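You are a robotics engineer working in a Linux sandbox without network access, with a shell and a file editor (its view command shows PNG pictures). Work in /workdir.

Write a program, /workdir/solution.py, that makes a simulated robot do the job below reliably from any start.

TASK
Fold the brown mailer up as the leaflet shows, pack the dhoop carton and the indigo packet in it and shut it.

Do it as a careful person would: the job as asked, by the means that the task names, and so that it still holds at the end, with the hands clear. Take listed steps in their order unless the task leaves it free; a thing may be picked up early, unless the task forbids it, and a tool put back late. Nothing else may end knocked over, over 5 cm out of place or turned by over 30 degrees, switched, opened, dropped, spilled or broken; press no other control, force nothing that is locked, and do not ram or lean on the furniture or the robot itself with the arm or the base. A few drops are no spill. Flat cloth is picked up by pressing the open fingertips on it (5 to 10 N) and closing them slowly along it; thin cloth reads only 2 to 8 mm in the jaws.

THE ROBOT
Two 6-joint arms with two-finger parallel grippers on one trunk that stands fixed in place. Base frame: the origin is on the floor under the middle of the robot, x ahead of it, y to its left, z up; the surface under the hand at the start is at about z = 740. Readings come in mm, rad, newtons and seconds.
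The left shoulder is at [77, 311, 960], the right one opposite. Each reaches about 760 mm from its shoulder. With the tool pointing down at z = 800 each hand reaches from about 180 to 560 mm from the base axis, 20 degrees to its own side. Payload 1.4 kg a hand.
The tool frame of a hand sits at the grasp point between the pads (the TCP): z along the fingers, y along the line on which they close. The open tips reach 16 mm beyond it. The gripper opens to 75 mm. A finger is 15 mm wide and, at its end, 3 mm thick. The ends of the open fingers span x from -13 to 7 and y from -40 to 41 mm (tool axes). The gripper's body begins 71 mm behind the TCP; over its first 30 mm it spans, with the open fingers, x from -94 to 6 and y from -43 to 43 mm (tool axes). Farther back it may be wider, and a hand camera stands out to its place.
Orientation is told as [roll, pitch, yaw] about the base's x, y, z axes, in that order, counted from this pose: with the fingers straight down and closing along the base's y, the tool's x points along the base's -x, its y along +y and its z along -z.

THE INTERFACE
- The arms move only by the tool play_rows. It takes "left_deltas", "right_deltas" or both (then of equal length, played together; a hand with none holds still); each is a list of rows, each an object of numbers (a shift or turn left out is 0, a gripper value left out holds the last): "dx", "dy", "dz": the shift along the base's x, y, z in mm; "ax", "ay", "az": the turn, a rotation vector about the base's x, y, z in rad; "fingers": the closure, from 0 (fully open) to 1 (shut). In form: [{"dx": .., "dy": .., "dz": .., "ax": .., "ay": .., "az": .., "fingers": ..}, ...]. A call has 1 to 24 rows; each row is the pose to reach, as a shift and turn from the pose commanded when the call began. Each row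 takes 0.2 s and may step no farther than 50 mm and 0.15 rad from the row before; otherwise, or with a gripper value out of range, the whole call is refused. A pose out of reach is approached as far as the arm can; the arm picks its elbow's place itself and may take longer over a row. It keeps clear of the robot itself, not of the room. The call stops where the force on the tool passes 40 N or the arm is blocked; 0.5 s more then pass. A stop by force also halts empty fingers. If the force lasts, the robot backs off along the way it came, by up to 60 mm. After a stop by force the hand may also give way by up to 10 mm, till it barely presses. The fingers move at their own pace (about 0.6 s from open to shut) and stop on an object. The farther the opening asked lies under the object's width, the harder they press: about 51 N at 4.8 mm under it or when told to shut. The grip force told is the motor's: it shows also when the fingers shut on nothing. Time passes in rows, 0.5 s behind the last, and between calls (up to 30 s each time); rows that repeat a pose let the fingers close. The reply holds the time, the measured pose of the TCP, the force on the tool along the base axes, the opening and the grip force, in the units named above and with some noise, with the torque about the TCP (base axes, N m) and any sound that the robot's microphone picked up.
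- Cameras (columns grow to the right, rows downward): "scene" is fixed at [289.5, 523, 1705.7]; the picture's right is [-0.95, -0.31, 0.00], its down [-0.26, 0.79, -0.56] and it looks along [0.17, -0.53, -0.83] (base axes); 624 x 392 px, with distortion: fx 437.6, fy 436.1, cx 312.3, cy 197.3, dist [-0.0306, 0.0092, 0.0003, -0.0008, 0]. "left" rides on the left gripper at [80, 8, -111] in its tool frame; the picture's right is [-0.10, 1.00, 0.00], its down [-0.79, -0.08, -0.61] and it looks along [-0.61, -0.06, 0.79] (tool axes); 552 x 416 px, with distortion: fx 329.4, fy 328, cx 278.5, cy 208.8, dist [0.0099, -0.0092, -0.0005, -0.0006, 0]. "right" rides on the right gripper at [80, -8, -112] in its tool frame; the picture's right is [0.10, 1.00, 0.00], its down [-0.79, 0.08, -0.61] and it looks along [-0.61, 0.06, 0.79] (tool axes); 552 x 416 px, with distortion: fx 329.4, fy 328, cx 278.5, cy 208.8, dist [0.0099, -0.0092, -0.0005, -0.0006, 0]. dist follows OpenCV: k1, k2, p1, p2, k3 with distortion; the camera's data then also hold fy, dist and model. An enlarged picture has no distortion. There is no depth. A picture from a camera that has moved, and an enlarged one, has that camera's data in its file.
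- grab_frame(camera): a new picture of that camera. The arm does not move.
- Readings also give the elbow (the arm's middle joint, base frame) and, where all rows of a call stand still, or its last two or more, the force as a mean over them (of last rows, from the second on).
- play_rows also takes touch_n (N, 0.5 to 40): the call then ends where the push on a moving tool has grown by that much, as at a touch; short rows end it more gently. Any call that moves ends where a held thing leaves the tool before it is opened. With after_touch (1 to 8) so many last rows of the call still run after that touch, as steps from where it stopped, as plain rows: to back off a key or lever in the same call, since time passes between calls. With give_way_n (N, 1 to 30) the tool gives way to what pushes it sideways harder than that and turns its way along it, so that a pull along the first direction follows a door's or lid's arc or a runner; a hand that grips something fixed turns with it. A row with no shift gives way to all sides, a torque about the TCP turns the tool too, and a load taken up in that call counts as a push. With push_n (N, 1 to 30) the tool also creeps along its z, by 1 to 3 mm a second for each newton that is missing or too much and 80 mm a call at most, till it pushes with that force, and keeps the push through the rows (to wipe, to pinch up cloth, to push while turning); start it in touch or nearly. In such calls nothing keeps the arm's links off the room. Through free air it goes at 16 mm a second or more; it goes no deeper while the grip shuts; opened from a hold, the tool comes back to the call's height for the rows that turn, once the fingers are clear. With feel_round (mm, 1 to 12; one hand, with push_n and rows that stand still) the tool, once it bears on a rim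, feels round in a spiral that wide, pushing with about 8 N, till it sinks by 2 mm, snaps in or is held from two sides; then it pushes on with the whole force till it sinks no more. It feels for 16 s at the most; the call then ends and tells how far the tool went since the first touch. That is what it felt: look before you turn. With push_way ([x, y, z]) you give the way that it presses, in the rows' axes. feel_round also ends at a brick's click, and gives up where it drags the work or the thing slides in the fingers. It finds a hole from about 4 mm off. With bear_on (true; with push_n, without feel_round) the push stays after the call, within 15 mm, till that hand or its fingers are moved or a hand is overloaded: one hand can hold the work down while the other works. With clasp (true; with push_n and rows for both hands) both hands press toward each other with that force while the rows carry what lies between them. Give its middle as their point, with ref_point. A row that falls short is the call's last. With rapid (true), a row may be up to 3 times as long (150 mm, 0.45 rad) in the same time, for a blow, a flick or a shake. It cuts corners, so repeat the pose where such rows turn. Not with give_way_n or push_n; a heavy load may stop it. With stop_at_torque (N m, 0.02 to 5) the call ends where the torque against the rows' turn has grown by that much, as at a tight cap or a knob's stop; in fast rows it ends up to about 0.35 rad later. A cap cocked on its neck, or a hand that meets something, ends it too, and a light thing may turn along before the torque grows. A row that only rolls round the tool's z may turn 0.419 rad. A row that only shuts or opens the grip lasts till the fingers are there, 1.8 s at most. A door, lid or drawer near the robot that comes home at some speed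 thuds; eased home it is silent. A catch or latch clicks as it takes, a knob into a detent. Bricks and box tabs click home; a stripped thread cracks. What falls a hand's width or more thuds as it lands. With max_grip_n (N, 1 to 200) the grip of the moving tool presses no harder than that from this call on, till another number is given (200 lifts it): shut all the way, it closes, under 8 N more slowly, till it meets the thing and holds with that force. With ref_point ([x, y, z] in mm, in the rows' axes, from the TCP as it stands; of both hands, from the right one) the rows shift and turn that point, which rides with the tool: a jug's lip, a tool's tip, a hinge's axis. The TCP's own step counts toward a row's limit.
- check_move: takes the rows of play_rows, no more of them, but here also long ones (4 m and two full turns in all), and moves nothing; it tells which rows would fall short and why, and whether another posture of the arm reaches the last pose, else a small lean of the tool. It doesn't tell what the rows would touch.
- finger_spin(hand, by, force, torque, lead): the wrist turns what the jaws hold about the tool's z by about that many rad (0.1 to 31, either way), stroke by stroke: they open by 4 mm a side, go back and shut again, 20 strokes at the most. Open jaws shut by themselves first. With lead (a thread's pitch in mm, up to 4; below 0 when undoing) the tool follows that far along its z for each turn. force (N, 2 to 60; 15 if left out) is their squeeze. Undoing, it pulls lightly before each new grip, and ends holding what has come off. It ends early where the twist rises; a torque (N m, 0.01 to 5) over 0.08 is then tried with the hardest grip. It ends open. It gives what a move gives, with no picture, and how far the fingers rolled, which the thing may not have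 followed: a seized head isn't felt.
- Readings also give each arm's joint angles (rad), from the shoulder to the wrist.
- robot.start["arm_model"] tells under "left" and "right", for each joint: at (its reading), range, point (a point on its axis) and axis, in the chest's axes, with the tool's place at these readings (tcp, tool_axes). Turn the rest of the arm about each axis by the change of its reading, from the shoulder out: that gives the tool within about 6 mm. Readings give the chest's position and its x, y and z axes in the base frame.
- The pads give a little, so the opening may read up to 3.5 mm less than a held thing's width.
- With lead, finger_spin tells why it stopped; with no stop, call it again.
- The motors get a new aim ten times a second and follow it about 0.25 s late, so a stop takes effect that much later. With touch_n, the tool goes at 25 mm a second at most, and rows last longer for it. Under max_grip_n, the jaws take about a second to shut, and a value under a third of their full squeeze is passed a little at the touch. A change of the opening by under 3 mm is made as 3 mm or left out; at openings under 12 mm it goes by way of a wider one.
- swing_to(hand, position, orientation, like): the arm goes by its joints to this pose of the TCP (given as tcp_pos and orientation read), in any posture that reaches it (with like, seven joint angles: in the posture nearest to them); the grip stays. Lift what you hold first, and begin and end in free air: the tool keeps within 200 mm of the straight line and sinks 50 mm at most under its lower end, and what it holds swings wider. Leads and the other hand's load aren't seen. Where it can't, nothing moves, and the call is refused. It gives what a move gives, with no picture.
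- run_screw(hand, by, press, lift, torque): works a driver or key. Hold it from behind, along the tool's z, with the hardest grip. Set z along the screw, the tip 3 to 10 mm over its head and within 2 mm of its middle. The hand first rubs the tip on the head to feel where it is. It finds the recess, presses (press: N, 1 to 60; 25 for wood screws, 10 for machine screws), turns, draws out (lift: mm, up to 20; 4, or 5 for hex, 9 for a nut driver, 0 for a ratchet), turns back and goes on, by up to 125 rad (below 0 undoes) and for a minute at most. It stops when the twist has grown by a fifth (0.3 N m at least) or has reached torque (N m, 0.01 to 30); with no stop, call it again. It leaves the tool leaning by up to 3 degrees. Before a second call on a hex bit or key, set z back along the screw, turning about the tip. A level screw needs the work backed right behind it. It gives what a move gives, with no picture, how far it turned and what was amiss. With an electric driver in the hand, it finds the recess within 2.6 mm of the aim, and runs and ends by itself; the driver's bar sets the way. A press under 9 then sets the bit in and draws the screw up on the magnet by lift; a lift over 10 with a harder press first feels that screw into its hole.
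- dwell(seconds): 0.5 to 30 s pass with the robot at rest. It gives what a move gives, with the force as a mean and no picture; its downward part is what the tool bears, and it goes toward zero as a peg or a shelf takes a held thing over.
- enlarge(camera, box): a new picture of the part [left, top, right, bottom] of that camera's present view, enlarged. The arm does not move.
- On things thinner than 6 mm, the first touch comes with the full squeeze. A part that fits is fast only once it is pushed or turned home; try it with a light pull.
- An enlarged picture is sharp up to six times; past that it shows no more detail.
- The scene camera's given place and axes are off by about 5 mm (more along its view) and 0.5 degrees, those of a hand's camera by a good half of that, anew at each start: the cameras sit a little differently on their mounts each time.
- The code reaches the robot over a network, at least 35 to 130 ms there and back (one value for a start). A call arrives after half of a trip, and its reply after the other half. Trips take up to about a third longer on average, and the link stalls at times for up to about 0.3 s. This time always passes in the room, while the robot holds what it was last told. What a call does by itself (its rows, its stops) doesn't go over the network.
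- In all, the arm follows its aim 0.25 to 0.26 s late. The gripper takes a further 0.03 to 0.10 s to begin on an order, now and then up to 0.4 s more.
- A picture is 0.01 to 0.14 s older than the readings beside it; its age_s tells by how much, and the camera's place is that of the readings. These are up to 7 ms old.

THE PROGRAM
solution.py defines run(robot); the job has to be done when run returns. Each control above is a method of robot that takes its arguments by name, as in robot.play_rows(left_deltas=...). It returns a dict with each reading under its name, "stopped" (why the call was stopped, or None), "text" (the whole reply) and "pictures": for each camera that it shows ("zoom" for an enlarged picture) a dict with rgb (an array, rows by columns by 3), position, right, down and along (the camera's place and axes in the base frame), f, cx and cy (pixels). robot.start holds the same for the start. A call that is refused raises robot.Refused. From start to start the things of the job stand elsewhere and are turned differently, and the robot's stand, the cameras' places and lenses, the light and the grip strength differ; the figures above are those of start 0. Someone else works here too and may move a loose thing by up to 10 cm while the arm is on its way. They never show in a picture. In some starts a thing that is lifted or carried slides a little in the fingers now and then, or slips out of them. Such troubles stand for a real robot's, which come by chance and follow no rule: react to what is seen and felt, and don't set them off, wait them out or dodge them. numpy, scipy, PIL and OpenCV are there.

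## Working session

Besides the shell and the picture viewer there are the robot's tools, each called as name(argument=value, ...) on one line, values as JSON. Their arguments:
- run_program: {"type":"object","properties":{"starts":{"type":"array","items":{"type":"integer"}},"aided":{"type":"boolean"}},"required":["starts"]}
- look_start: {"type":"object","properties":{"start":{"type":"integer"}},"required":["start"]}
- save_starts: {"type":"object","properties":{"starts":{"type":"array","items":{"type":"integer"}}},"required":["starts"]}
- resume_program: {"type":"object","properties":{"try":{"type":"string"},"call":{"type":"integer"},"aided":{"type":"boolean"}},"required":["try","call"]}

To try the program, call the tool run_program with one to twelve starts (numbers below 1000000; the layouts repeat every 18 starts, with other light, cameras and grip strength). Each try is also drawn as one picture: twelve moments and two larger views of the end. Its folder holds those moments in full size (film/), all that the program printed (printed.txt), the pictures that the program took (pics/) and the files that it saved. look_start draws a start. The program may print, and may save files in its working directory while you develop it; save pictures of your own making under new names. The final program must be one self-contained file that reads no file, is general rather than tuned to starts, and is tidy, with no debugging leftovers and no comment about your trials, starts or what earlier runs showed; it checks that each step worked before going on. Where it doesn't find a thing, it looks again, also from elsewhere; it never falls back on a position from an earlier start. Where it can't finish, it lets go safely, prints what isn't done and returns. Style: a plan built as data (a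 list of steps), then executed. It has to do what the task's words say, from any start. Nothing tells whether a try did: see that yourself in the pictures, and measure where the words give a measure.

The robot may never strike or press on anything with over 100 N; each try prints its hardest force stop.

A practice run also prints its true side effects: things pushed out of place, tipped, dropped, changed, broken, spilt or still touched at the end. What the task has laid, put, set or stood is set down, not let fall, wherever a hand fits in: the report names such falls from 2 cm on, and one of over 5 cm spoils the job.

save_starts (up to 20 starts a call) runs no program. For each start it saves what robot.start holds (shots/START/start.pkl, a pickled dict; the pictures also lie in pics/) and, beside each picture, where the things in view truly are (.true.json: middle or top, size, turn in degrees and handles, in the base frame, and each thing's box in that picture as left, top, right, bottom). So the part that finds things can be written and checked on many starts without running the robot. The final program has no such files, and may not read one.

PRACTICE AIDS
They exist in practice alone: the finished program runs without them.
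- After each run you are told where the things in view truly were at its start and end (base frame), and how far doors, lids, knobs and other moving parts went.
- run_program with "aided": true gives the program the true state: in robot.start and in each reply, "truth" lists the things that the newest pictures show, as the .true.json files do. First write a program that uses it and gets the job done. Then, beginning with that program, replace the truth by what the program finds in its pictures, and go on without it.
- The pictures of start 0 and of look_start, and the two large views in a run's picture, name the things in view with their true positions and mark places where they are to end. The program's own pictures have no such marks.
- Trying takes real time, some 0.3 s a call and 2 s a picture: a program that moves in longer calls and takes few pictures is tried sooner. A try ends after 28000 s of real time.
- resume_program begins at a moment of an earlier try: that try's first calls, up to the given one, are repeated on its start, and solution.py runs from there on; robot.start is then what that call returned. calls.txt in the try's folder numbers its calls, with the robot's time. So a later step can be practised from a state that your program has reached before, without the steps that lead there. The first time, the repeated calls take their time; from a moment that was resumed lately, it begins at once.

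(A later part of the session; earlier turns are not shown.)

```bash
cd /workdir && cat dev/seq.py
```

```text
T=15
def clasp(b,a):
    side_clasp(b,80); b.centre(); b.ang.update({'left wall top':0,'right wall top':0})
    b.do('g',**both(lambda h:[IW(a(li=36,ri=36),h,.55,T,back=50,r=42),IW(a(li=36,ri=36),h,.55,T,r=42)]),v=25,hold=1)
    b.do('g',**both(lambda h:[IW(a(),h,1,T,r=42)]))
    b.do('g',**both(lambda h:[IW(a(li=t,ri=t),h,1,T,(0,0,-2),r=42) for t in(52,68)]),hold=1)
    W=both(lambda h:IW(a(),h,1,T,r=42)); o,M=b.o,b.M
    for h in SG: b.o,b.M=o,M; keep(b,h,W[h])
    b.see('held',('scene',)); b.log({h:b.ang['hold'+h][0].round() for h in SG})
    b.o=A(340,0,740); b.M=Rz(0)
    b.do('m',**both(lambda h:[HD(a(),h)]),v=15,hold=1); b.see('moved',('scene',))
def pitch(b,a):
    P=lambda p,**k:a(pitch=p,B=p,du=-1.6*p,**k)
    b.do('u',**both(lambda h:[HD(P(p),h,1,(0,0,-3)) for p in np.linspace(0,68,8)]),hold=1); b.see('up',('left','scene')); b.r.dwell(seconds=10)
    b.do('u',**both(lambda h:[HD(a(pitch=56,B=56,du=-65),h,1,(0,0,-2)),HD(a(pitch=45,B=45,du=10),h,1,(0,0,-1))]),hold=1); b.see('45',('scene',))
def front(b,a):
    Q=lambda p,**k:a(pitch=p,B=max(p,30),du=10,**k); s_,c_=sc(36)
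    FW=lambda a,f,F=None,back=0,r=54,**k:FG(a,'F',-56.4-r,36,(c_,-s_),(0,1),f,F,back,**k)
    b.do('o',left=[IW(a(li=50),'left',1,T,r=42)]); b.do('o',left=[IW(a(li=48),'left',.45,T,r=42)],hold=1)
    b.do('f',left=[IW(a(),'left',.45,T,r=42,back=70),FW(a(li=40),.3,back=70,roll=0),FW(a(),.3)],hold=1); b.see('at front',('scene',))
    b.do('g',left=[FW(a(),1)])
    S=[Q(p,F=f) for p,f in((45,0),(34,22),(23,44),(12,66),(0,88))]
    b.do('h',left=[FW(s,1,(0,0,-2.5)) for s in S],right=[HD(s,'right',1,(0,0,-2)) for s in S],hold=1); b.see('88',('scene',))
    b.do('i',left=[FW(a(F=f),1,(0,0,-2.5)) for f in(105,125,141)],hold=1); b.see('141',('scene',))
    b.r.dwell(seconds=14)
    b.do('j',left=[FW(a(F=f),1,(0,0,-1)) for f in(120,100,84)]); b.do('j',left=[FW(a(),.5),FW(a(),.5),FW(a(),.5,back=70)],hold=1); b.see('rel',('left','scene'))
def WG(a,th,ps,f=1,F=None,back=0,p=0):
    s_,c_=sc(62); w=FG(a(B=th,L=ps-th+p,pitch=p),'lw',180,104+back,(-c_,-s_),(-1,0),f,F)
    if f<1 and ps<77: w['R']=Ry(ps-77)@w['R']
    return w
def back(b,a):
    PD=-38; B0=30
    b.do('x',right=[HD(a(du=40),'right')],v=12); b.see('moved',('scene',))
    W=lambda *x,**k:WG(a,*x,**k)
    b.do('p',left=[wp((0,220,220),ori('left',30,0,0,-40),.05)]*2,right=[HD(a(pitch=p),'right',1,(0,0,-1)) for p in(PD/2,PD)],hold=1)
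    b.do('w',left=[W(B0,B0-PD,.05,back=62,p=PD),W(B0,B0-PD,.05,p=PD)],hold=1); b.see('at wing',('left','scene'))
    b.do('g',left=[W(B0,B0-PD,p=PD)])
    S=((30,68,PD),(45,75,-26),(60,79,-13),(76,84,0))
    b.do('h',right=[HD(a(B=t,pitch=p),'right',1,(0,0,-1)) for t,ps,p in S],left=[W(t,ps,1,(0,0,-.5),p=p) for t,ps,p in S],hold=1); b.see('76',('left','scene'))
def over(b,a):
    W=lambda *x,**k:WG(a,*x,**k)
    b.do('o',right=[IW(a(ri=48),'right',1,T,r=42)]); b.do('o',right=[IW(a(),'right',.45,T,r=42)],hold=1); b.do('o',right=[IW(a(ri=44),'right',.45,T,r=42,back=60)])
    b.do('s',left=[W(t,ps,1,(0,0,-z)) for t,ps,z in((90,99,1.5),(105,113,2.5),(120,123,3))],hold=1); b.see('120',('left','scene'))
    V=lambda t,p,z:at(w:=W(t,p,1,(0,0,-z)),on(w['ang'],'back wall',121.5,70))
    b.do('t',left=[V(*x) for x in((132,130,5),(141,132,9))],hold=1,v=15); b.see('jam',('left','scene'))
    b.do('t',left=[V(*x) for x in((141,120,14),(141,105,15))],hold=1,v=15); b.see('105',('left','scene'))
    b.do('t',left=[V(*x) for x in((141,88,15),(141,70,15))],hold=1,v=15); b.see('70',('left','scene'))
    b.r.dwell(seconds=14)
    b.do('u',left=[V(*x) for x in((141,85,8),(120,75,3),(100,70,1),(90,70,0))],hold=1)
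    b.do('v',left=[W(90,70,0),W(90,70,0),W(90,70,0,back=62)],hold=1,v=20); b.see('rel',('left','scene'))
def hold(b,a,h):
    k=h[0]+'i'; b.do('H',**{h:[IW(a(**{k:38}),h,.55,5,back=70,r=42),IW(a(**{k:38}),h,.55,5,r=42)]},hold=1); b.do('H',**{h:[IW(a(),h,1,5,r=42)]}); b.do('H',**{h:[IW(a(**{k:50}),h,1,5,(0,0,-2),r=42)]})
def letgo(b,a,h):
    k=h[0]+'i'; b.do('L',**{h:[IW(a(**{k:40}),h,1,5,r=42)]}); b.do('L',**{h:[IW(a(),h,.55,5,r=42)]},hold=1); b.do('L',**{h:[IW(a(**{k:35}),h,.55,5,back=70,r=42),wp((0,230*SG[h],170),ori(h,25),.55,ref=(0,0,0))]})
def ears(b,a,h):
    s=SG[h]; k=h[0]; s2,c2=sc(35)
    BE=lambda e,f=1,back=0,w=85:FG(a(B=w,**{k+'be':e}),k+'be',56.4+47,126*s,(-c2,-s2*s),(0,s),f,None,back)
    b.do('a',**{h:[BE(0,.62,80,81),BE(0,.62,0,81)]},hold=1); b.see('at be',('scene',))
    b.do('a',**{h:[BE(0)]})
    b.do('b',**{h:[BE(e) for e in(20,40,60,80,100,120,146)]},hold=1); b.see('be',('scene',)); b.r.dwell(seconds=12)
    b.do('c',**{h:[BE(115),BE(88,w=82)]}); b.do('c',**{h:[BE(88,.6,w=80),BE(88,.6,w=80),BE(88,.6,70,80)]},hold=1); b.see('rel',(h,'scene'))
    FE=lambda e,f=1,back=0,w=85:FG(a(F=w,**{k+'fe':e}),k+'fe',-56.4-48,126*s,(1,0),(0,-s),f,None,back)
    b.do('d',**{h:[FE(12,.55,70,82),FE(12,.55,0,82)]},hold=1); b.do('d',**{h:[FE(12)]})
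    b.do('e',**{h:[FE(e) for e in(20,40,60,80,100,120,146)]},hold=1); b.see('fe',('scene',)); b.r.dwell(seconds=12)
    b.do('f',**{h:[FE(115),FE(88)]}); b.do('f',**{h:[FE(88,.6,w=82),FE(88,.6,w=82),FE(88,.6,70,82),wp((0,200*s,170),ori(h,25),.55,ref=(0,0,0))]},hold=1); b.see('rel',(h,'scene'))
def earsL(b,a):
    b.grab('scene'); b.centre(); b.ang.update({'du':0,'pitch':0,'back wall':80,'lid':-36,'front wall':82,'left inner wall':33})
    if b.dry: b.o=A(387,3,740)
    b.do('z',left=[wp((60,230,200),ori('left',40,0,0,-60),.6,ref=(0,0,0))]); hold(b,a,'right'); b.grab('scene'); b.centre(); ears(b,a,'left')
def earsR(b,a):
    hold(b,a,'left'); letgo(b,a,'right'); b.grab('scene'); b.centre(); ears(b,a,'right')
def SW(a,h,o,ab,f=1,Ft=0,Fa=0,back=0,tilt=12):
    k=h[0]; s,c=sc(o); return IW(a(**{k+'o':o,k+'t':0,k+'i':ab-o}),h,f,tilt,A(0,-SG[h]*(Ft*s+Fa*c),Ft*c-Fa*s),back,r=42)
def outer(b,a):
    hold(b,a,'right'); b.grab('scene'); b.centre()
    b.do('r',**both(lambda h:[SW(a,h,*x,tilt=5) for x in((4,65,1,0,1),(10,78,1,1,3),(25,82,1,2,3),(45,84,1,1.7,2),(68,86,1,1.5,2),(90,86,1,1.7,2))]),hold=1,v=15); b.see('outer',('left','scene')); b.r.dwell(seconds=8)
    b.do('s',**both(lambda h:[SW(a,h,70,84,1,.7,tilt=5),SW(a,h,52,80,tilt=5)])); b.do('s',**both(lambda h:[SW(a,h,52,80,.3,tilt=5)]),hold=1)
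    b.do('s',**both(lambda h:[SW(a,h,52,80,.3,back=55,tilt=5)]),hold=1); b.see('rel',('left','right','scene'))
def RL(a,h,o,t,i,lean,w,F=0,r=46,gap=0,u=-8,fwd=12,Fz=0):
    k=h[0]; s=SG[h]; g=a(**{k+'o':o,k+'t':t,k+'i':i}); R,_=frames(g)[h+' inner wall']
    return wp(on(g,h+' inner wall',u,s*(165.1+r),-gap),ori(h,lean,fwd),1-w/75,F*R[:,2]+A(0,0,-Fz),(0,-s*(w/2+1),16),g)
def RF(a,h,o,t,i,r,lean,w,F=0,d=0,gap=0):
    s,c=sc(d); return dict(RL(a,h,o,t,i,lean,w,0,r,gap),F=A(0,-SG[h]*s,-c)*F)
OTH={'left':'right','right':'left'}
def VC(a,h,z,f,Fz=0,u=1,**k): return wp((u,SG[h]*91.5,z),ori(h,0,22),f,(0,0,-Fz),(0,0,16),a(**k))
def press(b,a,h):
    b.grab('scene'); b.centre()
    b.do('p',**{h:[VC(a,h,110,.65,u=5),VC(a,h,70,.65,u=5),VC(a,h,18,.65,u=5)]},v=30,hold=1); b.see('in',(h,'scene'),[h])
    b.do('p',**{h:[VC(a,h,18,1,u=5)]},hold=6,opt=dict(max_grip_n=6)); b.see('clamp',(h,'scene'),[h]); b.log(b.last[h+'_width'],b.last[h+'_grip_force'])
    for z,F,u in((13,3,1),(10,5,-3),(8,6,-6)): b.do('q',**{h:[VC(a,h,z,1,F,u,F=90,B=90)]},v=5,hold=2); b.see('pressed',(h,'scene'),[h])
    b.do('p',**{h:[VC(a,h,9,1,4,-5)]},hold=3,opt=dict(max_grip_n=30)); b.see('firm',(h,'scene'),[h])
def rise(b,a,h):
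    b.do('r',**{h:[SW(a,h,*x,tilt=5) for x in((4,65,1,0,2),(10,78,1,0,4),(25,88,1,1,4),(45,95,1,1,3),(68,100,1,1.5,2),(90,105,1,1.7,4))]},hold=1,v=15); b.see('outer',('scene',),[h]); b.r.dwell(seconds=5)
    b.do('s',**{h:[SW(a,h,70,92,1,.7,tilt=5),SW(a,h,46,78,tilt=5)]}); b.do('s',**{h:[SW(a,h,46,78,.3,tilt=5)]},hold=1)
    b.do('s',**{h:[SW(a,h,46,78,.3,back=55,tilt=5)]},hold=1); b.see('rel',('scene',),[h])
def roll(b,a,h):
    b.do('a',**{h:[wp((-8,SG[h]*220,140),ori(h,30,12),.3),wp((-8,SG[h]*220,55),ori(h,35,12),.3),RF(a,h,40,0,32,12,35,52,gap=22),RF(a,h,42,0,32,10,35,52,gap=3)]},v=25)
    b.do('b',**{h:[RF(a,h,*x) for x in((60,0,29,10,35,52,.7,90),(75,0,29,10,35,52,1,80),(88,0,30,10,35,52,1.5,70))]},v=12,hold=1); b.see('o90',('scene',),[h])
    for x in((90,12,60,10,35,52,8,35),(90,20,60,10,35,52,12,30),(90,40,55,10,35,52,13,25),(90,65,50,10,35,52,12,18),(90,85,45,10,35,52,12,12)):
        b.do('c',**{h:[RF(a,h,*x)]},v=6,hold=1); b.see(str(x[1:4]),('scene',),[h])
    b.do('c',**{h:[RF(a,h,*x) for x in((90,60,40,10,35,52,3,35),(90,55,35,20,35,52,2,40),(90,55,40,30,35,50,2,30))]},v=6,hold=1); b.see('r30',('scene',),[h])
    for x in((90,65,55,34,28,40,2,0),(90,80,60,38,20,32,2,0),(90,88,70,42,12,24,2,0),(90,90,83,44,5,17,2,0)):
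        b.do('c',**{h:[RF(a,h,*x)]},v=6,hold=1); b.see(str(x[1:4]),('scene',),[h])
    b.do('e',**{h:[PN(h,0,26,1)]},v=6,hold=4,opt=dict(max_grip_n=200)); b.see('shut',('scene',),[h])
def PN(h,Fz,z,f,u=-8,fwd=12,lean=0): return wp((u,SG[h]*90,z),ori(h,lean,fwd),f,(0,0,-Fz))
def seat(b,a,h):
    b.grab('scene'); b.centre(); b.ang.update({h+' outer wall':90,h+' wall top':70,h+' inner wall':110})
    b.do('a',**{h:[PN(h,0,26,1-13/75)]},hold=2); b.see('13',('scene',),[h])
    b.do('a',**{h:[PN(h,0,32,1-13/75,25,45)]},v=10,w=.08,hold=2); b.see('tilted',(h,'scene'),[h])
    for z,F in((24,3),(20,8),(16,15),(13,22)): b.do('b',**{h:[at(PN(h,F,z,1-13/75,25,45),(-33,SG[h]*90,68))]},v=6,hold=2); b.see('palm',('scene',),[h])
    b.ang.update({h+' wall top':87,h+' inner wall':93})
    b.do('d',**{h:[PN(h,0,26,1-13/75,25,45),PN(h,0,36,1-13/75,10,30)]},v=15,hold=1); b.see('off',('scene',),[h])
def seatL(b,a): seat(b,a,'left')
def riseR(b,a):
    b.do('h',left=[PN('left',1,36,1,10,30)],hold=3,opt=dict(max_grip_n=30))
    h='right'; b.do('o',right=[VC(a,h,14,.7,u=3)],hold=2,opt=dict(max_grip_n=200)); b.do('o',right=[VC(a,h,70,.7,u=3),VC(a,h,110,.7,u=3)],v=25); b.see('out',('scene',)); b.centre()
    hold(b,a,h); rise(b,a,h)
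def rollR(b,a): b.grab('scene'); b.centre(); roll(b,a,'right')
def seatR(b,a): seat(b,a,'right')
def clear(b,a):
    b.do('o',**both(lambda h:[PN(h,0,36,.7,10,30)]),hold=2,opt=dict(max_grip_n=200))
    b.do('o',**both(lambda h:[PN(h,0,100,.7,0,30),wp((-20,SG[h]*200,190),ori(h,25,10),.5)]),v=25,hold=1); b.see('clear',('left','right','scene'))
def pressR(b,a): press(b,a,'right')
def riseL(b,a): b.grab('scene'); b.centre(); rise(b,a,'left')
def rollL(b,a): b.grab('scene'); b.centre(); roll(b,a,'left')
def LT(a,h,al,ps=None):
    g=dict(a)
    if ps is not None: g['lid']=ps-g['back wall']
    s,c=sc(al); return frames(g)['lid'][0]@tool((-c,-s*SG[h],0),(-1,0,0))
def LP(a,h,s,v,n): return on(a,'lid',121.5+s,SG[h]*v,1.5+n)
def LH(a,h,f,F=None,back=0,ps=None,al=76,s=68,v=84,n=0):
    T=LT(a,h,al,ps); return wp(LP(a,h,s,v,n)-back*T[:,2],T,f,F,(0,0,0),a)
def fingerA(a,T,P,w,F):
    Rl=frames(a)['lid'][0]; return wp(P,T,1-w/75,F,(0,np.sign(T[:,1]@Rl[:,2])*(w/2+1),16),a)
def WF(a,h,W,w,F=0,r=35,gap=0,al=74,s0=46):
    g=a(**{h[0]+'w':W}); s,c=sc(W); d=2.5+gap
    return fingerA(g,LT(g,h,al),LP(g,h,s0,82.2+r*c+d*s,r*s-d*c),w,F*frames(g)[h+' lid wing'][0][:,2])
def TF(a,h,W,w,F=0,r=35,gap=0,v=25,lean=48):
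    g=a(T=W); s,c=sc(W); d=2.5+gap; sl,cl=sc(lean); T=LT(g,h,lean)
    return fingerA(g,T,LP(g,h,109.3+r*c+d*s,v,r*s-d*c),w,F*frames(g)['tuck flap'][0][:,2])
def lidup(b,a):
    b.grab('scene'); b.centre(); b.ang.update({'back wall':89,'front wall':89,'lid':-40})
    if b.dry: b.o=A(389,5,740)
    h='right'
    b.do('a',right=[LH(a(L=-34),h,.2,back=72,ps=76),LH(a(L=-34),h,.2,ps=70)],hold=1); b.see('at',(h,'scene'),[h])
    b.do('b',right=[LH(a(L=-25),h,1)],hold=3); b.see('grip',('scene',),[h])
    b.do('c',right=[LH(a(L=L),h,1,(0,0,-1)) for L in(-15,-5,5)],hold=1); b.see('up',('scene',),[h])
def flap(b,a):
    h='left'; H=lambda w:at(LH(w['ang'],'right',1,A(0,0,-.5)-.6*w['F']),w['p'])
    b.do('a',left=[TF(a,h,0,55,r=50,v=150,gap=20),TF(a,h,0,55,gap=15)],hold=1); b.see('at',(h,'scene'))
    for P in(((0,55,1),(20,55,5),(45,55,5)),((70,55,5),(95,55,4),(120,52,4)),((140,38,3),(160,24,1))):
        W=[TF(a,h,*x) for x in P]; b.do('b',left=W,right=[H(w) for w in W],v=12,hold=1); b.see('s',('scene',))
    W=[TF(a,h,178,0,gap=1.5)]; b.do('c',left=W,right=[H(w) for w in W],hold=4); b.see('pinch',(h,'scene')); b.r.dwell(seconds=14)
    b.do('d',left=[TF(a,h,*x) for x in((150,40),(125,55),(100,60))]+[TF(a,h,100,60,gap=20),TF(a,h,100,60,gap=30,v=160)],v=15,hold=1); b.see('rel',(h,'scene'))
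def wing(b,a,h,H):
    b.do('a',**{h:[WF(a,h,0,55,r=80,gap=20),WF(a,h,0,55,gap=15)]},hold=1); b.see('at',(h,'scene'))
    for P in(((0,55,1),(20,55,3.5),(45,55,3.5)),((70,55,3),(95,55,3),(120,52,3)),((140,38,2),(160,24,1))):
        W=[WF(a,h,*x) for x in P]; b.do('b',**{h:W,OTH[h]:[at(H(w['ang'],-.6*w['F']),w['p']) for w in W]},v=12,hold=1); b.see('s',('scene',))
    b.do('c',**{h:[WP(a(**{h[0]+'w':178}),h)]},hold=4); b.see('pinch',(h,'scene'))
def WP(g,h,F=None,f=1,back=0): T=LT(g,h,74); return wp(LP(g,h,46,54,1.5)-back*T[:,2],T,f,F,ang=g)
def wingL(b,a):
    wing(b,a,'left',lambda g,F:LH(g,'right',1,F))
def wingR(b,a):
    b.do('z',right=[LH(a(),'right',.5)],hold=2); b.do('z',right=[LH(a(),'right',.5,back=90)]); b.see('free',('scene',))
    wing(b,a,'right',lambda g,F:WP(g,'left',F)); b.r.dwell(seconds=12)
    b.do('d',right=[WF(a,'right',*x) for x in((150,40),(125,55),(100,60))]+[WF(a,'right',100,60,gap=20),WF(a,'right',100,60,gap=70)],v=15,hold=1); b.see('rel',('right','scene'))
def GF(a,L,T,r,F,fwd,gap=0,v=25):
    g=a(L=L,T=T); s,c=sc(T); d=5+gap
    return wp(LP(g,'right',109.3+r*c+d*s,v,r*s-d*c),ori('right',25,fwd),1,F*frames(g)['tuck flap'][0][:,2],ang=g)
def shut(b,a):
    b.ang.update({'tuck flap':9,'right lid wing':103,'back wall':90}); b.grab('scene'); w=WP(a(),'left'); o,M=b.o,b.M; b.centre()
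    if not b.dry: b.log('pinch',b.M.T@(o+M@w['p']-b.o)-w['p'])
    b.o=A(440,-10,740); b.M=Rz(0)
    b.do('a',left=[WP(a(L=L),'left',(0,0,-2)) for L in(15,30)],right=[wp((0,-200,200),ori('right',40,10),1),wp((-20,-130,250),ori('right',25,15),1)],hold=1,v=25); b.see('30',('scene',))
    b.do('b',right=[GF(a,30,9,46,0,15,gap=25),GF(a,30,9,46,0,15,gap=6)],hold=1); b.see('at',('right','scene'))
    for P in(((30,15,46,4,15),(30,35,46,6.5,20)),((30,60,44,6,28),(30,85,42,5.5,36)),((30,105,40,5,42),(30,120,38,5,45)),((40,118,36,4,50),(50,118,34,4,55)),((58,116,32,4,58),(66,114,30,4,60))):
        W=[GF(a,*x) for x in P]; b.do('c',right=W,left=[at(WP(w['ang'],'left',A(0,0,-2)-.8*w['F']),w['p']) for w in W],v=12,hold=1); b.see('s',('scene',))
    b.see('in',('left','right'))
def home(b,a):
    TP=lambda L,F=0,gap=0,fwd=30:wp(LP(g:=a(L=L),'right',92,25,-2-gap),ori('right',15,fwd),1,(0,0,-F),ang=g)
    b.do('d',right=[GF(a,66,100,28,0,60,gap=15),GF(a,66,100,-25,0,45,gap=20),TP(66,0,20),TP(66,2)],left=[WP(a(),'left',(0,0,-2))]*4,v=15,hold=1); b.see('top',('scene',))
    b.do('e',left=[WP(a(),'left',f=.8)],hold=1); b.do('e',left=[WP(a(),'left',f=.8,back=70),wp((0,220,150),ori('left',50,20),.8)],v=12,hold=1); b.see('out',('left','scene'))
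    for L,F in((75,3),(82,4),(88,5),(90,10),(90,20)): b.do('f',right=[TP(L,F)],v=6,hold=1); b.see('p',('scene',),['right'])
    b.do('g',right=[TP(90,0,5),TP(90,0,80)],v=20,hold=5); b.see('off',('left','right','scene')); b.r.dwell(seconds=20); b.see('later',('scene',))
def run(robot): drive(robot,[clasp,pitch,front,back,over,earsL,earsR,pressR,riseL,rollL,seatL,riseR,rollR,seatR,clear,lidup,flap,wingL,wingR,shut,home,end])
```

```bash
cd /workdir && cat dev/lib0.py dev/lib1.py; cat mk lg
```

```text
import numpy as np, cv2, pickle, time
from scipy.spatial.transform import Rotation as Rot
R0=np.diag([-1.,1.,-1.])
def rv(v): return Rot.from_rotvec(v).as_matrix()
def logR(R): return Rot.from_matrix(R).as_rotvec()
def from_rpy(o): return Rot.from_euler('xyz',o).as_matrix()@R0
def to_rpy(R): return Rot.from_matrix(R@R0).as_euler('xyz')
def Rz(d): return rv([0,0,np.radians(d)])
def Ry(d): return rv([0,np.radians(d),0])
def Rx(d): return rv([np.radians(d),0,0])
A=lambda *a:np.array(a,float)
class Kin:
    def __init__(s,m,chest):
        idx=[0,1,3,4,5,6]; s.idx=idx
        s.at=np.array(m['at'])[idx]; s.rng=np.array(m['range'])[idx]
        s.pt=np.array(m['point'])[idx]+chest; s.ax=np.array(m['axis'])[idx]; s.ax/=np.linalg.norm(s.ax,axis=1)[:,None]
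        s.tcp=np.array(m['tcp'])+chest; s.R=Rot.from_matrix(np.array(m['tool_axes']).T).as_matrix()
    def chain(s,q):
        R=np.eye(3); t=np.zeros(3); P=[];X=[];F=[]
        for i in range(6):
            P.append(R@s.pt[i]+t); X.append(R@s.ax[i])
            Ri=cv2.Rodrigues(s.ax[i]*(q[i]-s.at[i]))[0]
            t=R@(s.pt[i]-Ri@s.pt[i])+t; R=R@Ri; F.append((R,t))
        return R@s.tcp+t,R@s.R,np.array(P),np.array(X),F
    def fk(s,q): return s.chain(q)[:2]
    def jac(s,q):
        p,R,P,X,_=s.chain(q)
        return p,R,np.vstack([np.cross(X,p-P).T,X.T])
    def ik(s,p,R,q=None,n=60):
        q=np.array(s.at if q is None else q,float); W=np.array([1,1,1,200,200,200.])
        for _ in range(n):
            pp,RR,J=s.jac(q); e=np.r_[p-pp,cv2.Rodrigues(R@RR.T)[0].ravel()]*W
            if np.abs(e).max()<0.02: break
            J=J*W[:,None]; d=np.linalg.solve(J.T@J+25*np.eye(6),J.T@e); d*=min(1,0.4/np.abs(d).max())
            q=np.clip(q+d,s.rng[:,0],s.rng[:,1])
        return q,float(np.linalg.norm(e))
def project(c,P):
    d=np.asarray(P,float)-c['position']; z=d@c['along']; x=d@c['right']/z; y=d@c['down']/z
    if 'dist' in c:
        k1,k2,p1,p2,k3=c['dist']; r=x*x+y*y; g=1+r*(k1+r*(k2+r*k3))
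        x,y=x*g+2*p1*x*y+p2*(r+2*x*x),y*g+p1*(r+2*y*y)+2*p2*x*y
    return np.stack([x*c['f']+c['cx'],y*c.get('fy',c['f'])+c['cy']],-1),z
class Bot:
    def __init__(s,robot,state=None):
        s.r=robot; s.last=robot.start; s.lines=[]; s.n=0
        s.cmd={h:s.read(h) for h in ('left','right')}
        s.truth={}
        s.note(robot.start)
        if 'arm_model' in robot.start:
            s.kin={h:Kin(robot.start['arm_model'][h],np.array(robot.start['chest position'])) for h in s.cmd}
    def note(s,r):
        if 'left_tcp_pos' in r: s.last=r
        for t in r.get('truth',[]): s.truth[t['name'].replace('brown mailer ','')]=t
        return r
    def log(s,*a):
        t=' '.join(str(np.round(x,1).tolist()) if isinstance(x,(np.ndarray,float,np.floating)) else str(x) for x in a)
        open('log.txt','a').write(t+'\n')
    def read(s,h): return np.array(s.last[h+'_tcp_pos']),from_rpy(s.last[h+'_orientation'])
    def q(s,h): return np.array(s.last[h+'_joint angles'])[[0,1,3,4,5,6]]
    def force(s,h): return np.array(s.last.get(h+'_mean force',s.last[h+'_ft_force']))
    def go(s,v=40,w=0.13,hold=0,opt={},**paths):
        """paths: hand=[(p,R[,fingers]),...], all of equal length"""
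        H=list(paths); rows={h:[] for h in H}; cur={h:s.cmd[h] for h in H}
        for k in range(len(paths[H[0]])):
            n=1
            for h in H:
                p,R=paths[h][k][:2]
                n=max(n,int(np.ceil(np.linalg.norm(p-cur[h][0])/v)),int(np.ceil(np.linalg.norm(logR(R@cur[h][1].T))/w)))
            for h in H:
                p,R=paths[h][k][:2]; f=paths[h][k][2] if len(paths[h][k])>2 else None
                d=logR(R@cur[h][1].T)
                for i in range(1,n+1): rows[h].append((cur[h][0]+(p-cur[h][0])*i/n,rv(d*i/n)@cur[h][1],f))
                cur[h]=(p,R)
        for h in H: rows[h]+=[rows[h][-1]]*hold
        for a in range(0,len(rows[H[0]]),24):
            kw={}
            for h in H:
                L=[]
                for p,R,f in rows[h][a:a+24]:
                    d=p-s.cmd[h][0]; e=logR(R@s.cmd[h][1].T)
                    r=dict(zip(('dx','dy','dz','ax','ay','az'),map(float,np.r_[d,e])))
                    if f is not None: r['fingers']=float(f)
                    L.append(r)
                kw[h+'_deltas']=L
            r=s.note(s.r.play_rows(**kw,**opt)); s.n+=1
            if r['stopped']:
                s.log('STOP',r['stopped'])
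                for h in s.cmd: s.cmd[h]=s.read(h)
                if 'left the tool' in r['stopped']:
                    k=a+int(r['stopped'].split()[3])
                    return s.go(v=v,w=w,opt=opt,**{h:rows[h][k-1:] for h in H})
                raise RuntimeError(r['stopped'])
            for h in H: s.cmd[h]=rows[h][a:a+24][-1][:2]
            extra=[l for l in r['text'].split('\n') if not l.startswith(('clock','left_','right_','chest','left joints','right joints','stops so far'))]
            if extra: s.log('  >>',' | '.join(extra)[:300])
            for h in H:
                if h+' hand out of reach' in r['text']: raise RuntimeError('out of reach')
        return r
    def grab(s,c):
        r=s.note(s.r.grab_frame(camera=c)); return r['pictures'][c]
    def zoom(s,c,box):
        r=s.note(s.r.enlarge(camera=c,box=[float(b) for b in box])); return r['pictures']['zoom']
    def zoom_at(s,P,half,name=None):
        c=s.r.start['pictures']['scene'] if not hasattr(s,'scene') else s.scene
        (x,y),z=project(c,P); w=half*c['f']/z
        p=s.zoom('scene',[max(0,x-w*1.3),max(0,y-w*.8),min(623,x+w*1.3),min(391,y+w*.8)])
        if name: cv2.imwrite(name+'.png',p['rgb'][...,::-1])
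        return p
OFF={5:{'left':[0.03,-0.16,0.16,0.9,0.99,0.94],'right':[1.44,-0.85,0.63,-2.02,1.9,-1.57]},
     7:{'left':[-1.05,0.41,0.38,0.7,-2.,-0.06],'right':[0.36,-0.69,1.21,-2.17,-0.26,-0.43]}}
class TBot(Bot):
    """true-pose control of the finger tip in the mailer's frame"""
    def setup(s,start,o,yaw):
        s.off={h:np.radians(OFF[start][h]) for h in s.cmd}; s.o=A(*o,740); s.M=Rz(yaw+90); s.qq={h:s.q(h) for h in s.cmd}
    ref={'left':A(0,0,16),'right':A(0,0,16)}
    KJ=A(70,80,80,11,9,5)
    def conv(s,h,p,R,F=None):
        R=s.M@R; P=s.o+s.M@np.array(p,float)-R@s.ref[h]
        p0,R_=s.kin[h].fk(s.qq[h]); d=logR(R@R_.T); n=1+int(np.linalg.norm(d)/.3); q=s.qq[h]
        for i in range(1,n+1): q,e=s.kin[h].ik(p0+(P-p0)*i/n,rv(d*i/n)@R_,q)
        s.qq[h]=q
        if e>1: s.log('IK',h,e,np.array(p,float),np.degrees(q))
        if F is not None:
            F=s.M@np.array(F,float); J=s.kin[h].jac(q)[2]
            q=q+J.T@np.r_[F,np.cross(R@s.ref[h],F)]/1000/s.KJ
        return s.kin[h].fk(q-s.off[h])
    def mv(s,v=40,w=.13,hold=0,opt={},**paths):
        return s.go(v=v,w=w,hold=hold,opt=opt,**{h:[s.conv(h,*x[:2],*x[3:4])+tuple(x[2:3]) for x in P] for h,P in paths.items()})
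    def tip(s,h):
        q,_=s.kin[h].ik(*s.read(h),s.q(h)); p,R=s.kin[h].fk(q+s.off[h]); return s.M.T@(p+R@s.ref[h]-s.o)
    def ori(s,h):
        q,_=s.kin[h].ik(*s.read(h),s.q(h)); return s.M.T@s.kin[h].fk(q+s.off[h])[1]
    def recentre(s,c='left'):
        s.grab(c); m=s.truth['brown mailer']; s.o=A(*m['centre'][:2],740); s.M=Rz(m['yaw']+90)
    def W(s,*p): return s.o+s.M@A(*p)
    def st(s,tag,*names):
        m=s.truth['brown mailer']
        s.log(tag,'t',s.last['clock'],*[x for h in s.cmd for x in(h[0],s.tip(h),s.M.T@s.force(h))],'| box',s.M.T@(np.array(m['centre'])-s.o),m['yaw'],m['tilt'],{n:s.truth[n]['now'] for n in names if n in s.truth})
def tool(z,x):
    z=np.array(z,float); z/=np.linalg.norm(z); x=np.array(x,float); x=x-z*(x@z); x/=np.linalg.norm(x)
    return np.array([x,np.cross(z,x),z]).T

def spat(d,el,xs):
    """tool pointing along the level direction d, el degrees below level; x toward side xs"""
    e=np.radians(el); return tool((d[0]*np.cos(e),d[1]*np.cos(e),-np.sin(e)),xs)
def lowtip(R,w): return A(0,-np.sign(R[2,1])*(w/2+1),16)
SG={'left':1,'right':-1}
SHORT={'front wall':'F','back wall':'B','lid':'L','tuck flap':'T'}
for _n in SG:
    for _k,_s in(('front ear','fe'),('back ear','be'),('lid wing','w'),('outer wall','o'),('wall top','t'),('inner wall','i')): SHORT[_n+' '+_k]=_n[0]+_s
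def ori(h,lean=0,fwd=0,yaw=0,spin=0):
    """left-hand convention, mirrored for the right: spin about the tool, lean to its own side, fingers tilted forward, yaw"""
    s=SG[h]; return Rz(s*yaw)@Ry(-fwd)@Rx(-s*lean)@Rz(s*spin)@R0
def wp(p,R,f=None,F=None,ref=(0,0,16),ang=None): return dict(p=np.array(p,float),R=R,f=f,F=F,ref=np.array(ref,float),ang=ang)
class XBot(TBot):
    def __init__(s,robot,start,o,yaw,ang={}):
        s.r=robot; s.dry=type(robot).__name__=='Fake'; s.last=robot.start; s.n=0; s.truth={}; s.ang=dict(ang)
        m=pickle.loads(ARM[start]); s.kin={h:Kin(m[h],A(0,0,960.2)) for h in SG}
        if 'left_tcp_pos' not in s.last: s.last=robot.dwell(seconds=.5)
        s.cmd={h:s.read(h) for h in SG}; s.setup(start,o,yaw); s.ref=dict(s.ref)
    def do(s,tag,v=40,w=.13,hold=0,opt={},**paths):
        out={h:[] for h in paths}
        for k in range(len(list(paths.values())[0])):
            W={}; a0=dict(s.ang)
            for h,P in paths.items():
                x=P[k]; s.ref[h]=x['ref']; out[h].append(s.conv(h,x['p'],x['R'],x['F'])+(x['f'],)); s.ang.update({n:v for n,v in (x['ang'] or {}).items() if a0.get(n) is not v})
                W[h]=(x['p']-x['R']@x['ref'],x['R'],x['f'])
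            if s.dry: s.r.way(s,'%s%d'%(tag,k),W,s.ang)
        return s.go(v=v,w=w,hold=hold,opt=opt,**out)
    def see(s,t,cams=('left',),hands=SG):
        s.truth={k:v for k,v in s.truth.items() if k=='brown mailer'}
        for c in cams: s.grab(c)
        m=s.truth['brown mailer']; T={k.strip('{}'):v for k,v in s.truth.items()}
        s.log(t,*[x for h in hands for x in(h[0],s.tip(h).round().astype(int),'e',(s.M.T@(s.read(h)[0]-s.cmd[h][0])).round().astype(int),'F',(s.M.T@s.force(h)).round().astype(int),'w%.0f'%s.last[h+'_width'])],'box',s.M.T@(np.array(m['centre'])-s.o),m['yaw'],m['tilt'],' '.join('%s=%.0f'%(SHORT[n],T[n]['now']) for n in SHORT if n in T and abs(T[n]['now'])>.7))
    def centre(s):
        if s.dry: return
        m=s.truth['brown mailer']; s.o=A(*m['centre'][:2],740); s.M=Rz(m['yaw']+90)
def side_clasp(b,th,N=9,u=0,v=8):
    def P(h,v,z,a,Fv=0,Fz=0,ang=None): return wp((u,v*SG[h],z),ori(h,a),0,(0,-Fv*SG[h],Fz),(0,38*SG[h],16),ang)
    v0,L=161,65.5; e=v0+L
    b.do('ca',**{h:[P(h,e+14,100,15),P(h,e+14,8,15)] for h in SG})
    b.do('cb',**{h:[P(h,e+12,0,15,0,-4),P(h,e,0,15,2,-4),P(h,e,0,15,N,-4)] for h in SG},hold=1,v=8); b.see('clasped')
    def Q(h,d):
        t=np.radians(d); g=np.radians(d-min(d/2,20))
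        return P(h,v0+L*np.cos(t),L*np.sin(t),15+d*.2,N*np.cos(g),-N*np.sin(g),{h+' wall top':d/2,h+' inner wall':d/2})
    b.do('cc',**{h:[Q(h,d) for d in np.linspace(0,th,8)[1:]] for h in SG},hold=1,v=v*2); b.see('up')
    t=np.radians(th)
    b.do('cd',**{h:[P(h,v0+L*np.cos(t),L*np.sin(t),25),P(h,e+15,L*np.sin(t)+5,25,ang={h+' wall top':th/2-22,h+' inner wall':th/2-22}),P(h,e+30,120,25)] for h in SG},v=20); b.see('off',('left','right'))
def chain(b,h): return {n:b.truth[k]['now'] for n in(h+' outer wall',h+' wall top',h+' inner wall') for k in(n,'{%s}'%n) if k in b.truth}
def G(h,f,ph=0,tilt=0,F=None,u=0,th=75,r=30,dz=0,du=0):
    t=np.radians(th); p=A(u,SG[h]*(165+r*np.cos(t)),1.5+r*np.sin(t)); R=ori(h,90-th)@Ry(-tilt)
    c=A(-56.4*np.sign(ph),0,1.5); T=Ry(-ph)
    return wp(c+T@(p-c)+A(du,0,dz),T@R,f,F)
def both(fn): return {h:fn(h) for h in SG}
LONG={v:k for k,v in SHORT.items()}
def ang_(b,**k):
    a=dict(b.ang); a.update({LONG.get(n,n):x for n,x in k.items()}); return a
def FG(a,panel,u,v,d,xs,f,F=None,back=0,roll=0,ref=(0,0,0),lift=0):
    """face grip: tool z along d, tool x toward xs, both in the flat blank's axes; roll about tool x"""
    R,t=frames(a)[LONG.get(panel,panel)]; T=R@tool((*d,0),(*xs,0))@Rx(roll)
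    return wp(R@A(u,v,1.5+lift)+t-back*T[:,2],T,f,F,ref,a)
def sc(d): return np.sin(np.radians(d)),np.cos(np.radians(d))
def IW(a,h,f,tilt=0,F=None,back=0,r=30,u=0,roll=0):
    s,c=sc(tilt); return FG(a,h+' inner wall',u,SG[h]*(165.1+r),(s,-c*SG[h]),(-1,0),f,F,back,roll)
class Count:
    def __init__(s,r,n): s.r=r; s.calls=n; s.start=r.start
    def __getattr__(s,k):
        f=getattr(s.r,k)
        if k=='way': return f
        def g(*a,**kw): s.calls+=1; return f(*a,**kw)
        return g
def drive(robot,phases,stop=None):
    dry=type(robot).__name__=='Fake'; r=Count(robot,STATE['calls'] if STATE else 0)
    if dry and STATE: robot.place(STATE['cmd'])
    b=XBot(r,START,*{5:((393,37),-84),7:((373,-28),-92)}[START]); b.dry=dry; marks={}; on_=not STATE
    if STATE:
        for k in('cmd','o','M','ang','qq','ref'): setattr(b,k,STATE[k])
    for f in phases:
        n=f.__name__; on_=on_ or n==STATE['name']
        if not on_: continue
        marks[n]=pickle.loads(pickle.dumps(dict(name=n,calls=r.calls,**{k:getattr(b,k) for k in('cmd','o','M','ang','qq','ref')}))); pickle.dump(marks,open('state.pkl','wb'))
        if n==stop: return
        b.log('==',n)
        if dry: print('==',n)
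        f(b,lambda **k:ang_(b,**k))
def end(b,a): pass
def keep(b,h,w):
    """remember waypoint w as a hold in the floor's frame, the blank being measured now"""
    b.grab('scene'); o,M=b.o,b.M; b.centre(); du=A(w['ang'].get('du',0),0,0)*b.dry
    b.ang['hold'+h]=(b.M.T@(o+M@w['p']-b.o)-du,b.M.T@M@w['R']); b.ang['du']=0
    if b.dry: b.o=b.o+b.M@du
def HD(a,h,f=1,F=None,back=0):
    R,t=frames(a)['floor']; p,T=a['hold'+h]; T=R@T
    return wp(R@p+t-back*T[:,2],T,f,F,(0,0,0),a)
def at(w,P):
    """the same pose, with the force acting at the point P"""
    tcp=w['p']-w['R']@w['ref']; return dict(w,p=np.array(P,float),ref=w['R'].T@(P-tcp))
#!/bin/bash
cd /workdir; e=$1; shift; S="STATE=None"
if [[ $1 == runs/* ]]; then S=$(python3 -c "
import pickle,sys,glob
d,n='$1'.split(':'); d=glob.glob(d+'*')[0]; m=pickle.load(open(d+'/state.pkl','rb')); s=dict(m.get(n,m.get('end')),name=n); print('resume',d,s['calls'],file=sys.stderr); print('STATE=pickle.loads(%r)'%pickle.dumps(s))"); shift; fi
(cat dev/lib0.py dev/arm.py dev/box.py dev/lib1.py; echo "$S; START=${START:-5}"; cat dev/$e.py) > solution.py; python3 dev/dry.py ${START:-5} "$@"
#!/bin/bash
d=$(ls -d /workdir/runs/* | tail -1); echo $d; cat $d/log.txt; tail -1 $d/calls.txt | cut -c1-60
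```

resume_program(try="runs/049_start5", call=305, aided=true)

```text
start 5: the program ran to its end; ended at 502 s after 41 calls; force stops 0; side effects: none; picture: runs/050_start5/film.png
truly, at the start (base frame, mm): brown mailer middle [393.0, 37.0, 741.0], turned -84.0 degrees; dhoop carton middle [391.0, 367.0, 749.0], turned 173.0 degrees; brown mailer inside top [397.0, 37.0, 743.0], turned -84.0 degrees; indigo packet middle [427.0, -303.0, 751.0], turned -109.0 degrees; brown mailer left wall top middle [376.0, 198.0, 741.0], turned to 0.0 degrees (shut 90.0, open 0.0); brown mailer left inner wall middle [373.0, 233.0, 741.0], turned to 0.0 degrees (shut 90.0, open 0.0); brown mailer left outer wall middle [380.0, 162.0, 741.0], turned to -0.0 degrees (shut 90.0, open 0.0); brown mailer left front ear middle [294.0, 142.0, 741.0], turned to -0.0 degrees (shut 90.0, open 0.0); brown mailer right front ear middle [317.0, -86.0, 741.0], turned to -0.0 degrees (shut 90.0, open 0.0); brown mailer left back ear middle [468.0, 160.0, 741.0], turned to 0.0 degrees (shut 90.0, open 0.0); brown mailer front wall middle [304.0, 28.0, 741.0], turned to 0.0 degrees (shut 90.0, open 0.0); brown mailer right outer wall middle [406.0, -88.0, 741.0], turned to -0.0 degrees (shut 90.0, open 0.0); brown mailer right wall top middle [409.0, -124.0, 741.0], turned to 0.0 degrees (shut 90.0, open 0.0); brown mailer right inner wall middle [413.0, -159.0, 741.0], turned to 0.0 degrees (shut 90.0, open 0.0); brown mailer back wall middle [481.0, 46.0, 741.0], turned to -0.0 degrees (shut 90.0, open 0.0); brown mailer left lid wing middle [558.0, 161.0, 741.0], turned to 0.0 degrees (shut 90.0, open 0.0)
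truly, at the end (base frame, mm): dhoop carton middle [391.0, 367.0, 749.0], turned 173.0 degrees; indigo packet middle [427.0, -303.0, 751.0], turned -109.0 degrees; brown mailer lid middle [437.0, -23.0, 804.0], turned to 91.5 degrees (shut 90.0, open 0.0); brown mailer right wall top middle [436.0, -114.0, 807.0], turned to 89.9 degrees (shut 90.0, open 0.0); brown mailer front wall middle [380.0, -23.0, 774.0], turned to 89.3 degrees (shut 90.0, open 0.0); brown mailer tuck flap middle [383.0, -23.0, 773.0], turned to 88.1 degrees (shut 90.0, open 0.0); brown mailer right lid wing middle [437.0, -100.0, 781.0], turned to 103.0 degrees (shut 90.0, open 0.0); brown mailer right front ear middle [404.0, -113.0, 773.0], turned to 89.5 degrees (shut 90.0, open 0.0); brown mailer right inner wall middle [436.0, -110.0, 775.0], turned to 89.5 degrees (shut 90.0, open 0.0); brown mailer right outer wall middle [436.0, -117.0, 774.0], turned to 89.6 degrees (shut 90.0, open 0.0); brown mailer left wall top middle [437.0, 67.0, 807.0], turned to 81.6 degrees (shut 90.0, open 0.0); brown mailer left lid wing middle [438.0, 53.0, 781.0], turned to 103.2 degrees (shut 90.0, open 0.0); brown mailer back wall middle [492.0, -24.0, 774.0], turned to 90.9 degrees (shut 90.0, open 0.0); brown mailer left inner wall middle [437.0, 63.0, 776.0], turned to 97.7 degrees (shut 90.0, open 0.0); brown mailer left outer wall middle [437.0, 70.0, 774.0], turned to 89.6 degrees (shut 90.0, open 0.0); mailer leaflet middle [780.0, 82.0, 873.0], turned -85.0 degrees
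truly, parts that move: brown mailer left wall top turns from 90 (shut) to 0 (open) degrees: 0 at the start, 0 to 81.7 on the way, 81.6 at the end; brown mailer left inner wall turns from 90 (shut) to 0 (open) degrees: 0 at the start, 0 to 97.7 on the way, 97.7 at the end; brown mailer left outer wall turns from 90 (shut) to 0 (open) degrees: -0 at the start, -0 to 89.6 on the way, 89.6 at the end; brown mailer left front ear turns from 90 (shut) to 0 (open) degrees: -0 at the start, -0 to -0 on the way, -0 at the end; brown mailer right front ear turns from 90 (shut) to 0 (open) degrees: -0 at the start, -0 to 89.5 on the way, 89.5 at the end; brown mailer left back ear turns from 90 (shut) to 0 (open) degrees: 0 at the start, 0 to 89.5 on the way, 89.5 at the end; brown mailer front wall turns from 90 (shut) to 0 (open) degrees: 0 at the start, 0 to 89.5 on the way, 89.3 at the end; brown mailer right outer wall turns from 90 (shut) to 0 (open) degrees: -0 at the start, -0 to 89.6 on the way, 89.6 at the end
```

```bash
cd /workdir && ./lg | sed -E 's/ (l|r)(fe|be|o|t|i)=[-0-9]+//g' | cut -c1-220
```

```text
/workdir/runs/050_start5
== shut
pinch [-1.2, 11.4, 0.0]
30 l [30, 55, 106] e [2, -2, 12] F [1, 0, 3] w4 r [-19, -129, 246] e [1, 1, -4] F [1, -1, 0] w0 box [1.0, -14.0, 5.0] -88.0 2 F=90 B=91 L=27 T=9 lw=172 rw=103
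at l [30, 55, 106] e [2, -2, 12] F [0, 1, 2] w4 r [-14, -24, 205] e [4, 0, 1] F [4, 0, 3] w0 box [1.0, -14.0, 4.0] -88.0 2 F=90 B=91 L=27 T=12 lw=172 rw=103
s l [-37, -24, 187] e [-12, -2, -13] F [-2, 0, 0] w4 r [-43, -28, 174] e [27, 11, 17] F [6, 4, 4] w0 box [1.0, -13.0, 2.0] -89.0 0 F=90 B=91 L=28 T=55 lw=172 rw=103
s l [-42, -28, 149] e [8, 5, -9] F [2, 1, 0] w4 r [-36, -31, 142] e [7, 10, 13] F [0, 0, 3] w0 box [0.0, -14.0, 2.0] -89.0 0 F=90 B=91 L=28 T=92 lw=172 rw=103
s l [-25, -27, 131] e [20, 7, 3] F [3, 0, 0] w4 r [-19, -32, 130] e [-12, 5, -2] F [-4, 2, 3] w0 box [4.0, -15.0, 2.0] -87.0 0 F=90 B=91 L=28 T=114 lw=172 rw=103
s l [-40, -26, 105] e [22, 7, 12] F [4, 0, 1] w4 r [-32, -27, 111] e [-9, 5, -3] F [-2, 0, 2] w0 box [7.0, -15.0, 4.0] -86.0 1 F=90 B=91 L=48 T=111 lw=172 rw=103
s l [-49, -24, 81] e [24, 9, 16] F [4, -1, 3] w4 r [-43, -25, 88] e [-12, 4, -8] F [-3, 1, 1] w0 box [7.0, -14.0, 5.0] -87.0 2 F=90 B=91 L=65 T=105 lw=172 rw=103
in l [-49, -24, 81] e [24, 9, 16] F [4, -1, 3] w4 r [-43, -25, 88] e [-12, 4, -8] F [-3, 1, 1] w0 box [7.0, -14.0, 5.0] -87.0 2 F=90 B=91 L=65 T=105 lw=172 rw=103
== home
top l [14, 55, 84] e [5, -1, 14] F [-1, 0, 3] w4 r [-17, -21, 115] e [16, 9, 17] F [1, 0, 2] w0 box [6.0, -13.0, 4.0] -87.0 2 F=89 B=91 L=65 T=105 lw=172 rw=103
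out l [-1, 218, 151] e [-1, -2, 1] F [-2, -1, 0] w15 r [-19, -22, 113] e [15, 8, 16] F [1, 0, 3] w0 box [2.0, -11.0, 3.0] -87.0 2 F=89 L=63 T=105 lw=103 rw=103
p r [-31, -27, 91] e [11, 6, 11] F [0, -1, 2] w0 box [2.0, -11.0, 2.0] -87.0 1 F=89 L=79 T=99 lw=103 rw=103
p r [-39, -29, 76] e [10, 7, 11] F [0, 0, 5] w0 box [1.0, -11.0, 8.0] -87.0 6 F=89 L=88 T=92 lw=103 rw=103
p r [-41, -30, 69] e [13, 10, 17] F [1, 0, 7] w0 box [1.0, -11.0, 8.0] -87.0 6 F=89 L=91 T=88 lw=103 rw=103
p r [-41, -31, 68] e [32, 23, 36] F [-3, -3, 15] w0 box [1.0, -11.0, 8.0] -87.0 6 F=89 L=92 T=88 lw=103 rw=103
p r [-44, -34, 64] e [70, 51, 60] F [-3, -2, 24] w0 box [1.0, -11.0, 8.0] -87.0 6 F=89 L=92 T=88 lw=103 rw=103
off l [-1, 219, 151] e [-1, -1, 1] F [-1, -1, 0] w15 r [-37, -27, 143] e [-2, -2, -5] F [0, 0, -2] w0 box [1.0, -11.0, 8.0] -87.0 6 F=89 B=91 L=92 T=88 lw=103 rw=103
later l [-1, 219, 151] e [-1, -1, 1] F [-1, -1, 0] w15 r [-37, -27, 143] e [-2, -2, -5] F [0, 0, -2] w0 box [1.0, -11.0, 8.0] -87.0 6 F=89 B=91 L=92 T=88 lw=103 rw=103
== end
346 501.9 s grab_frame
```

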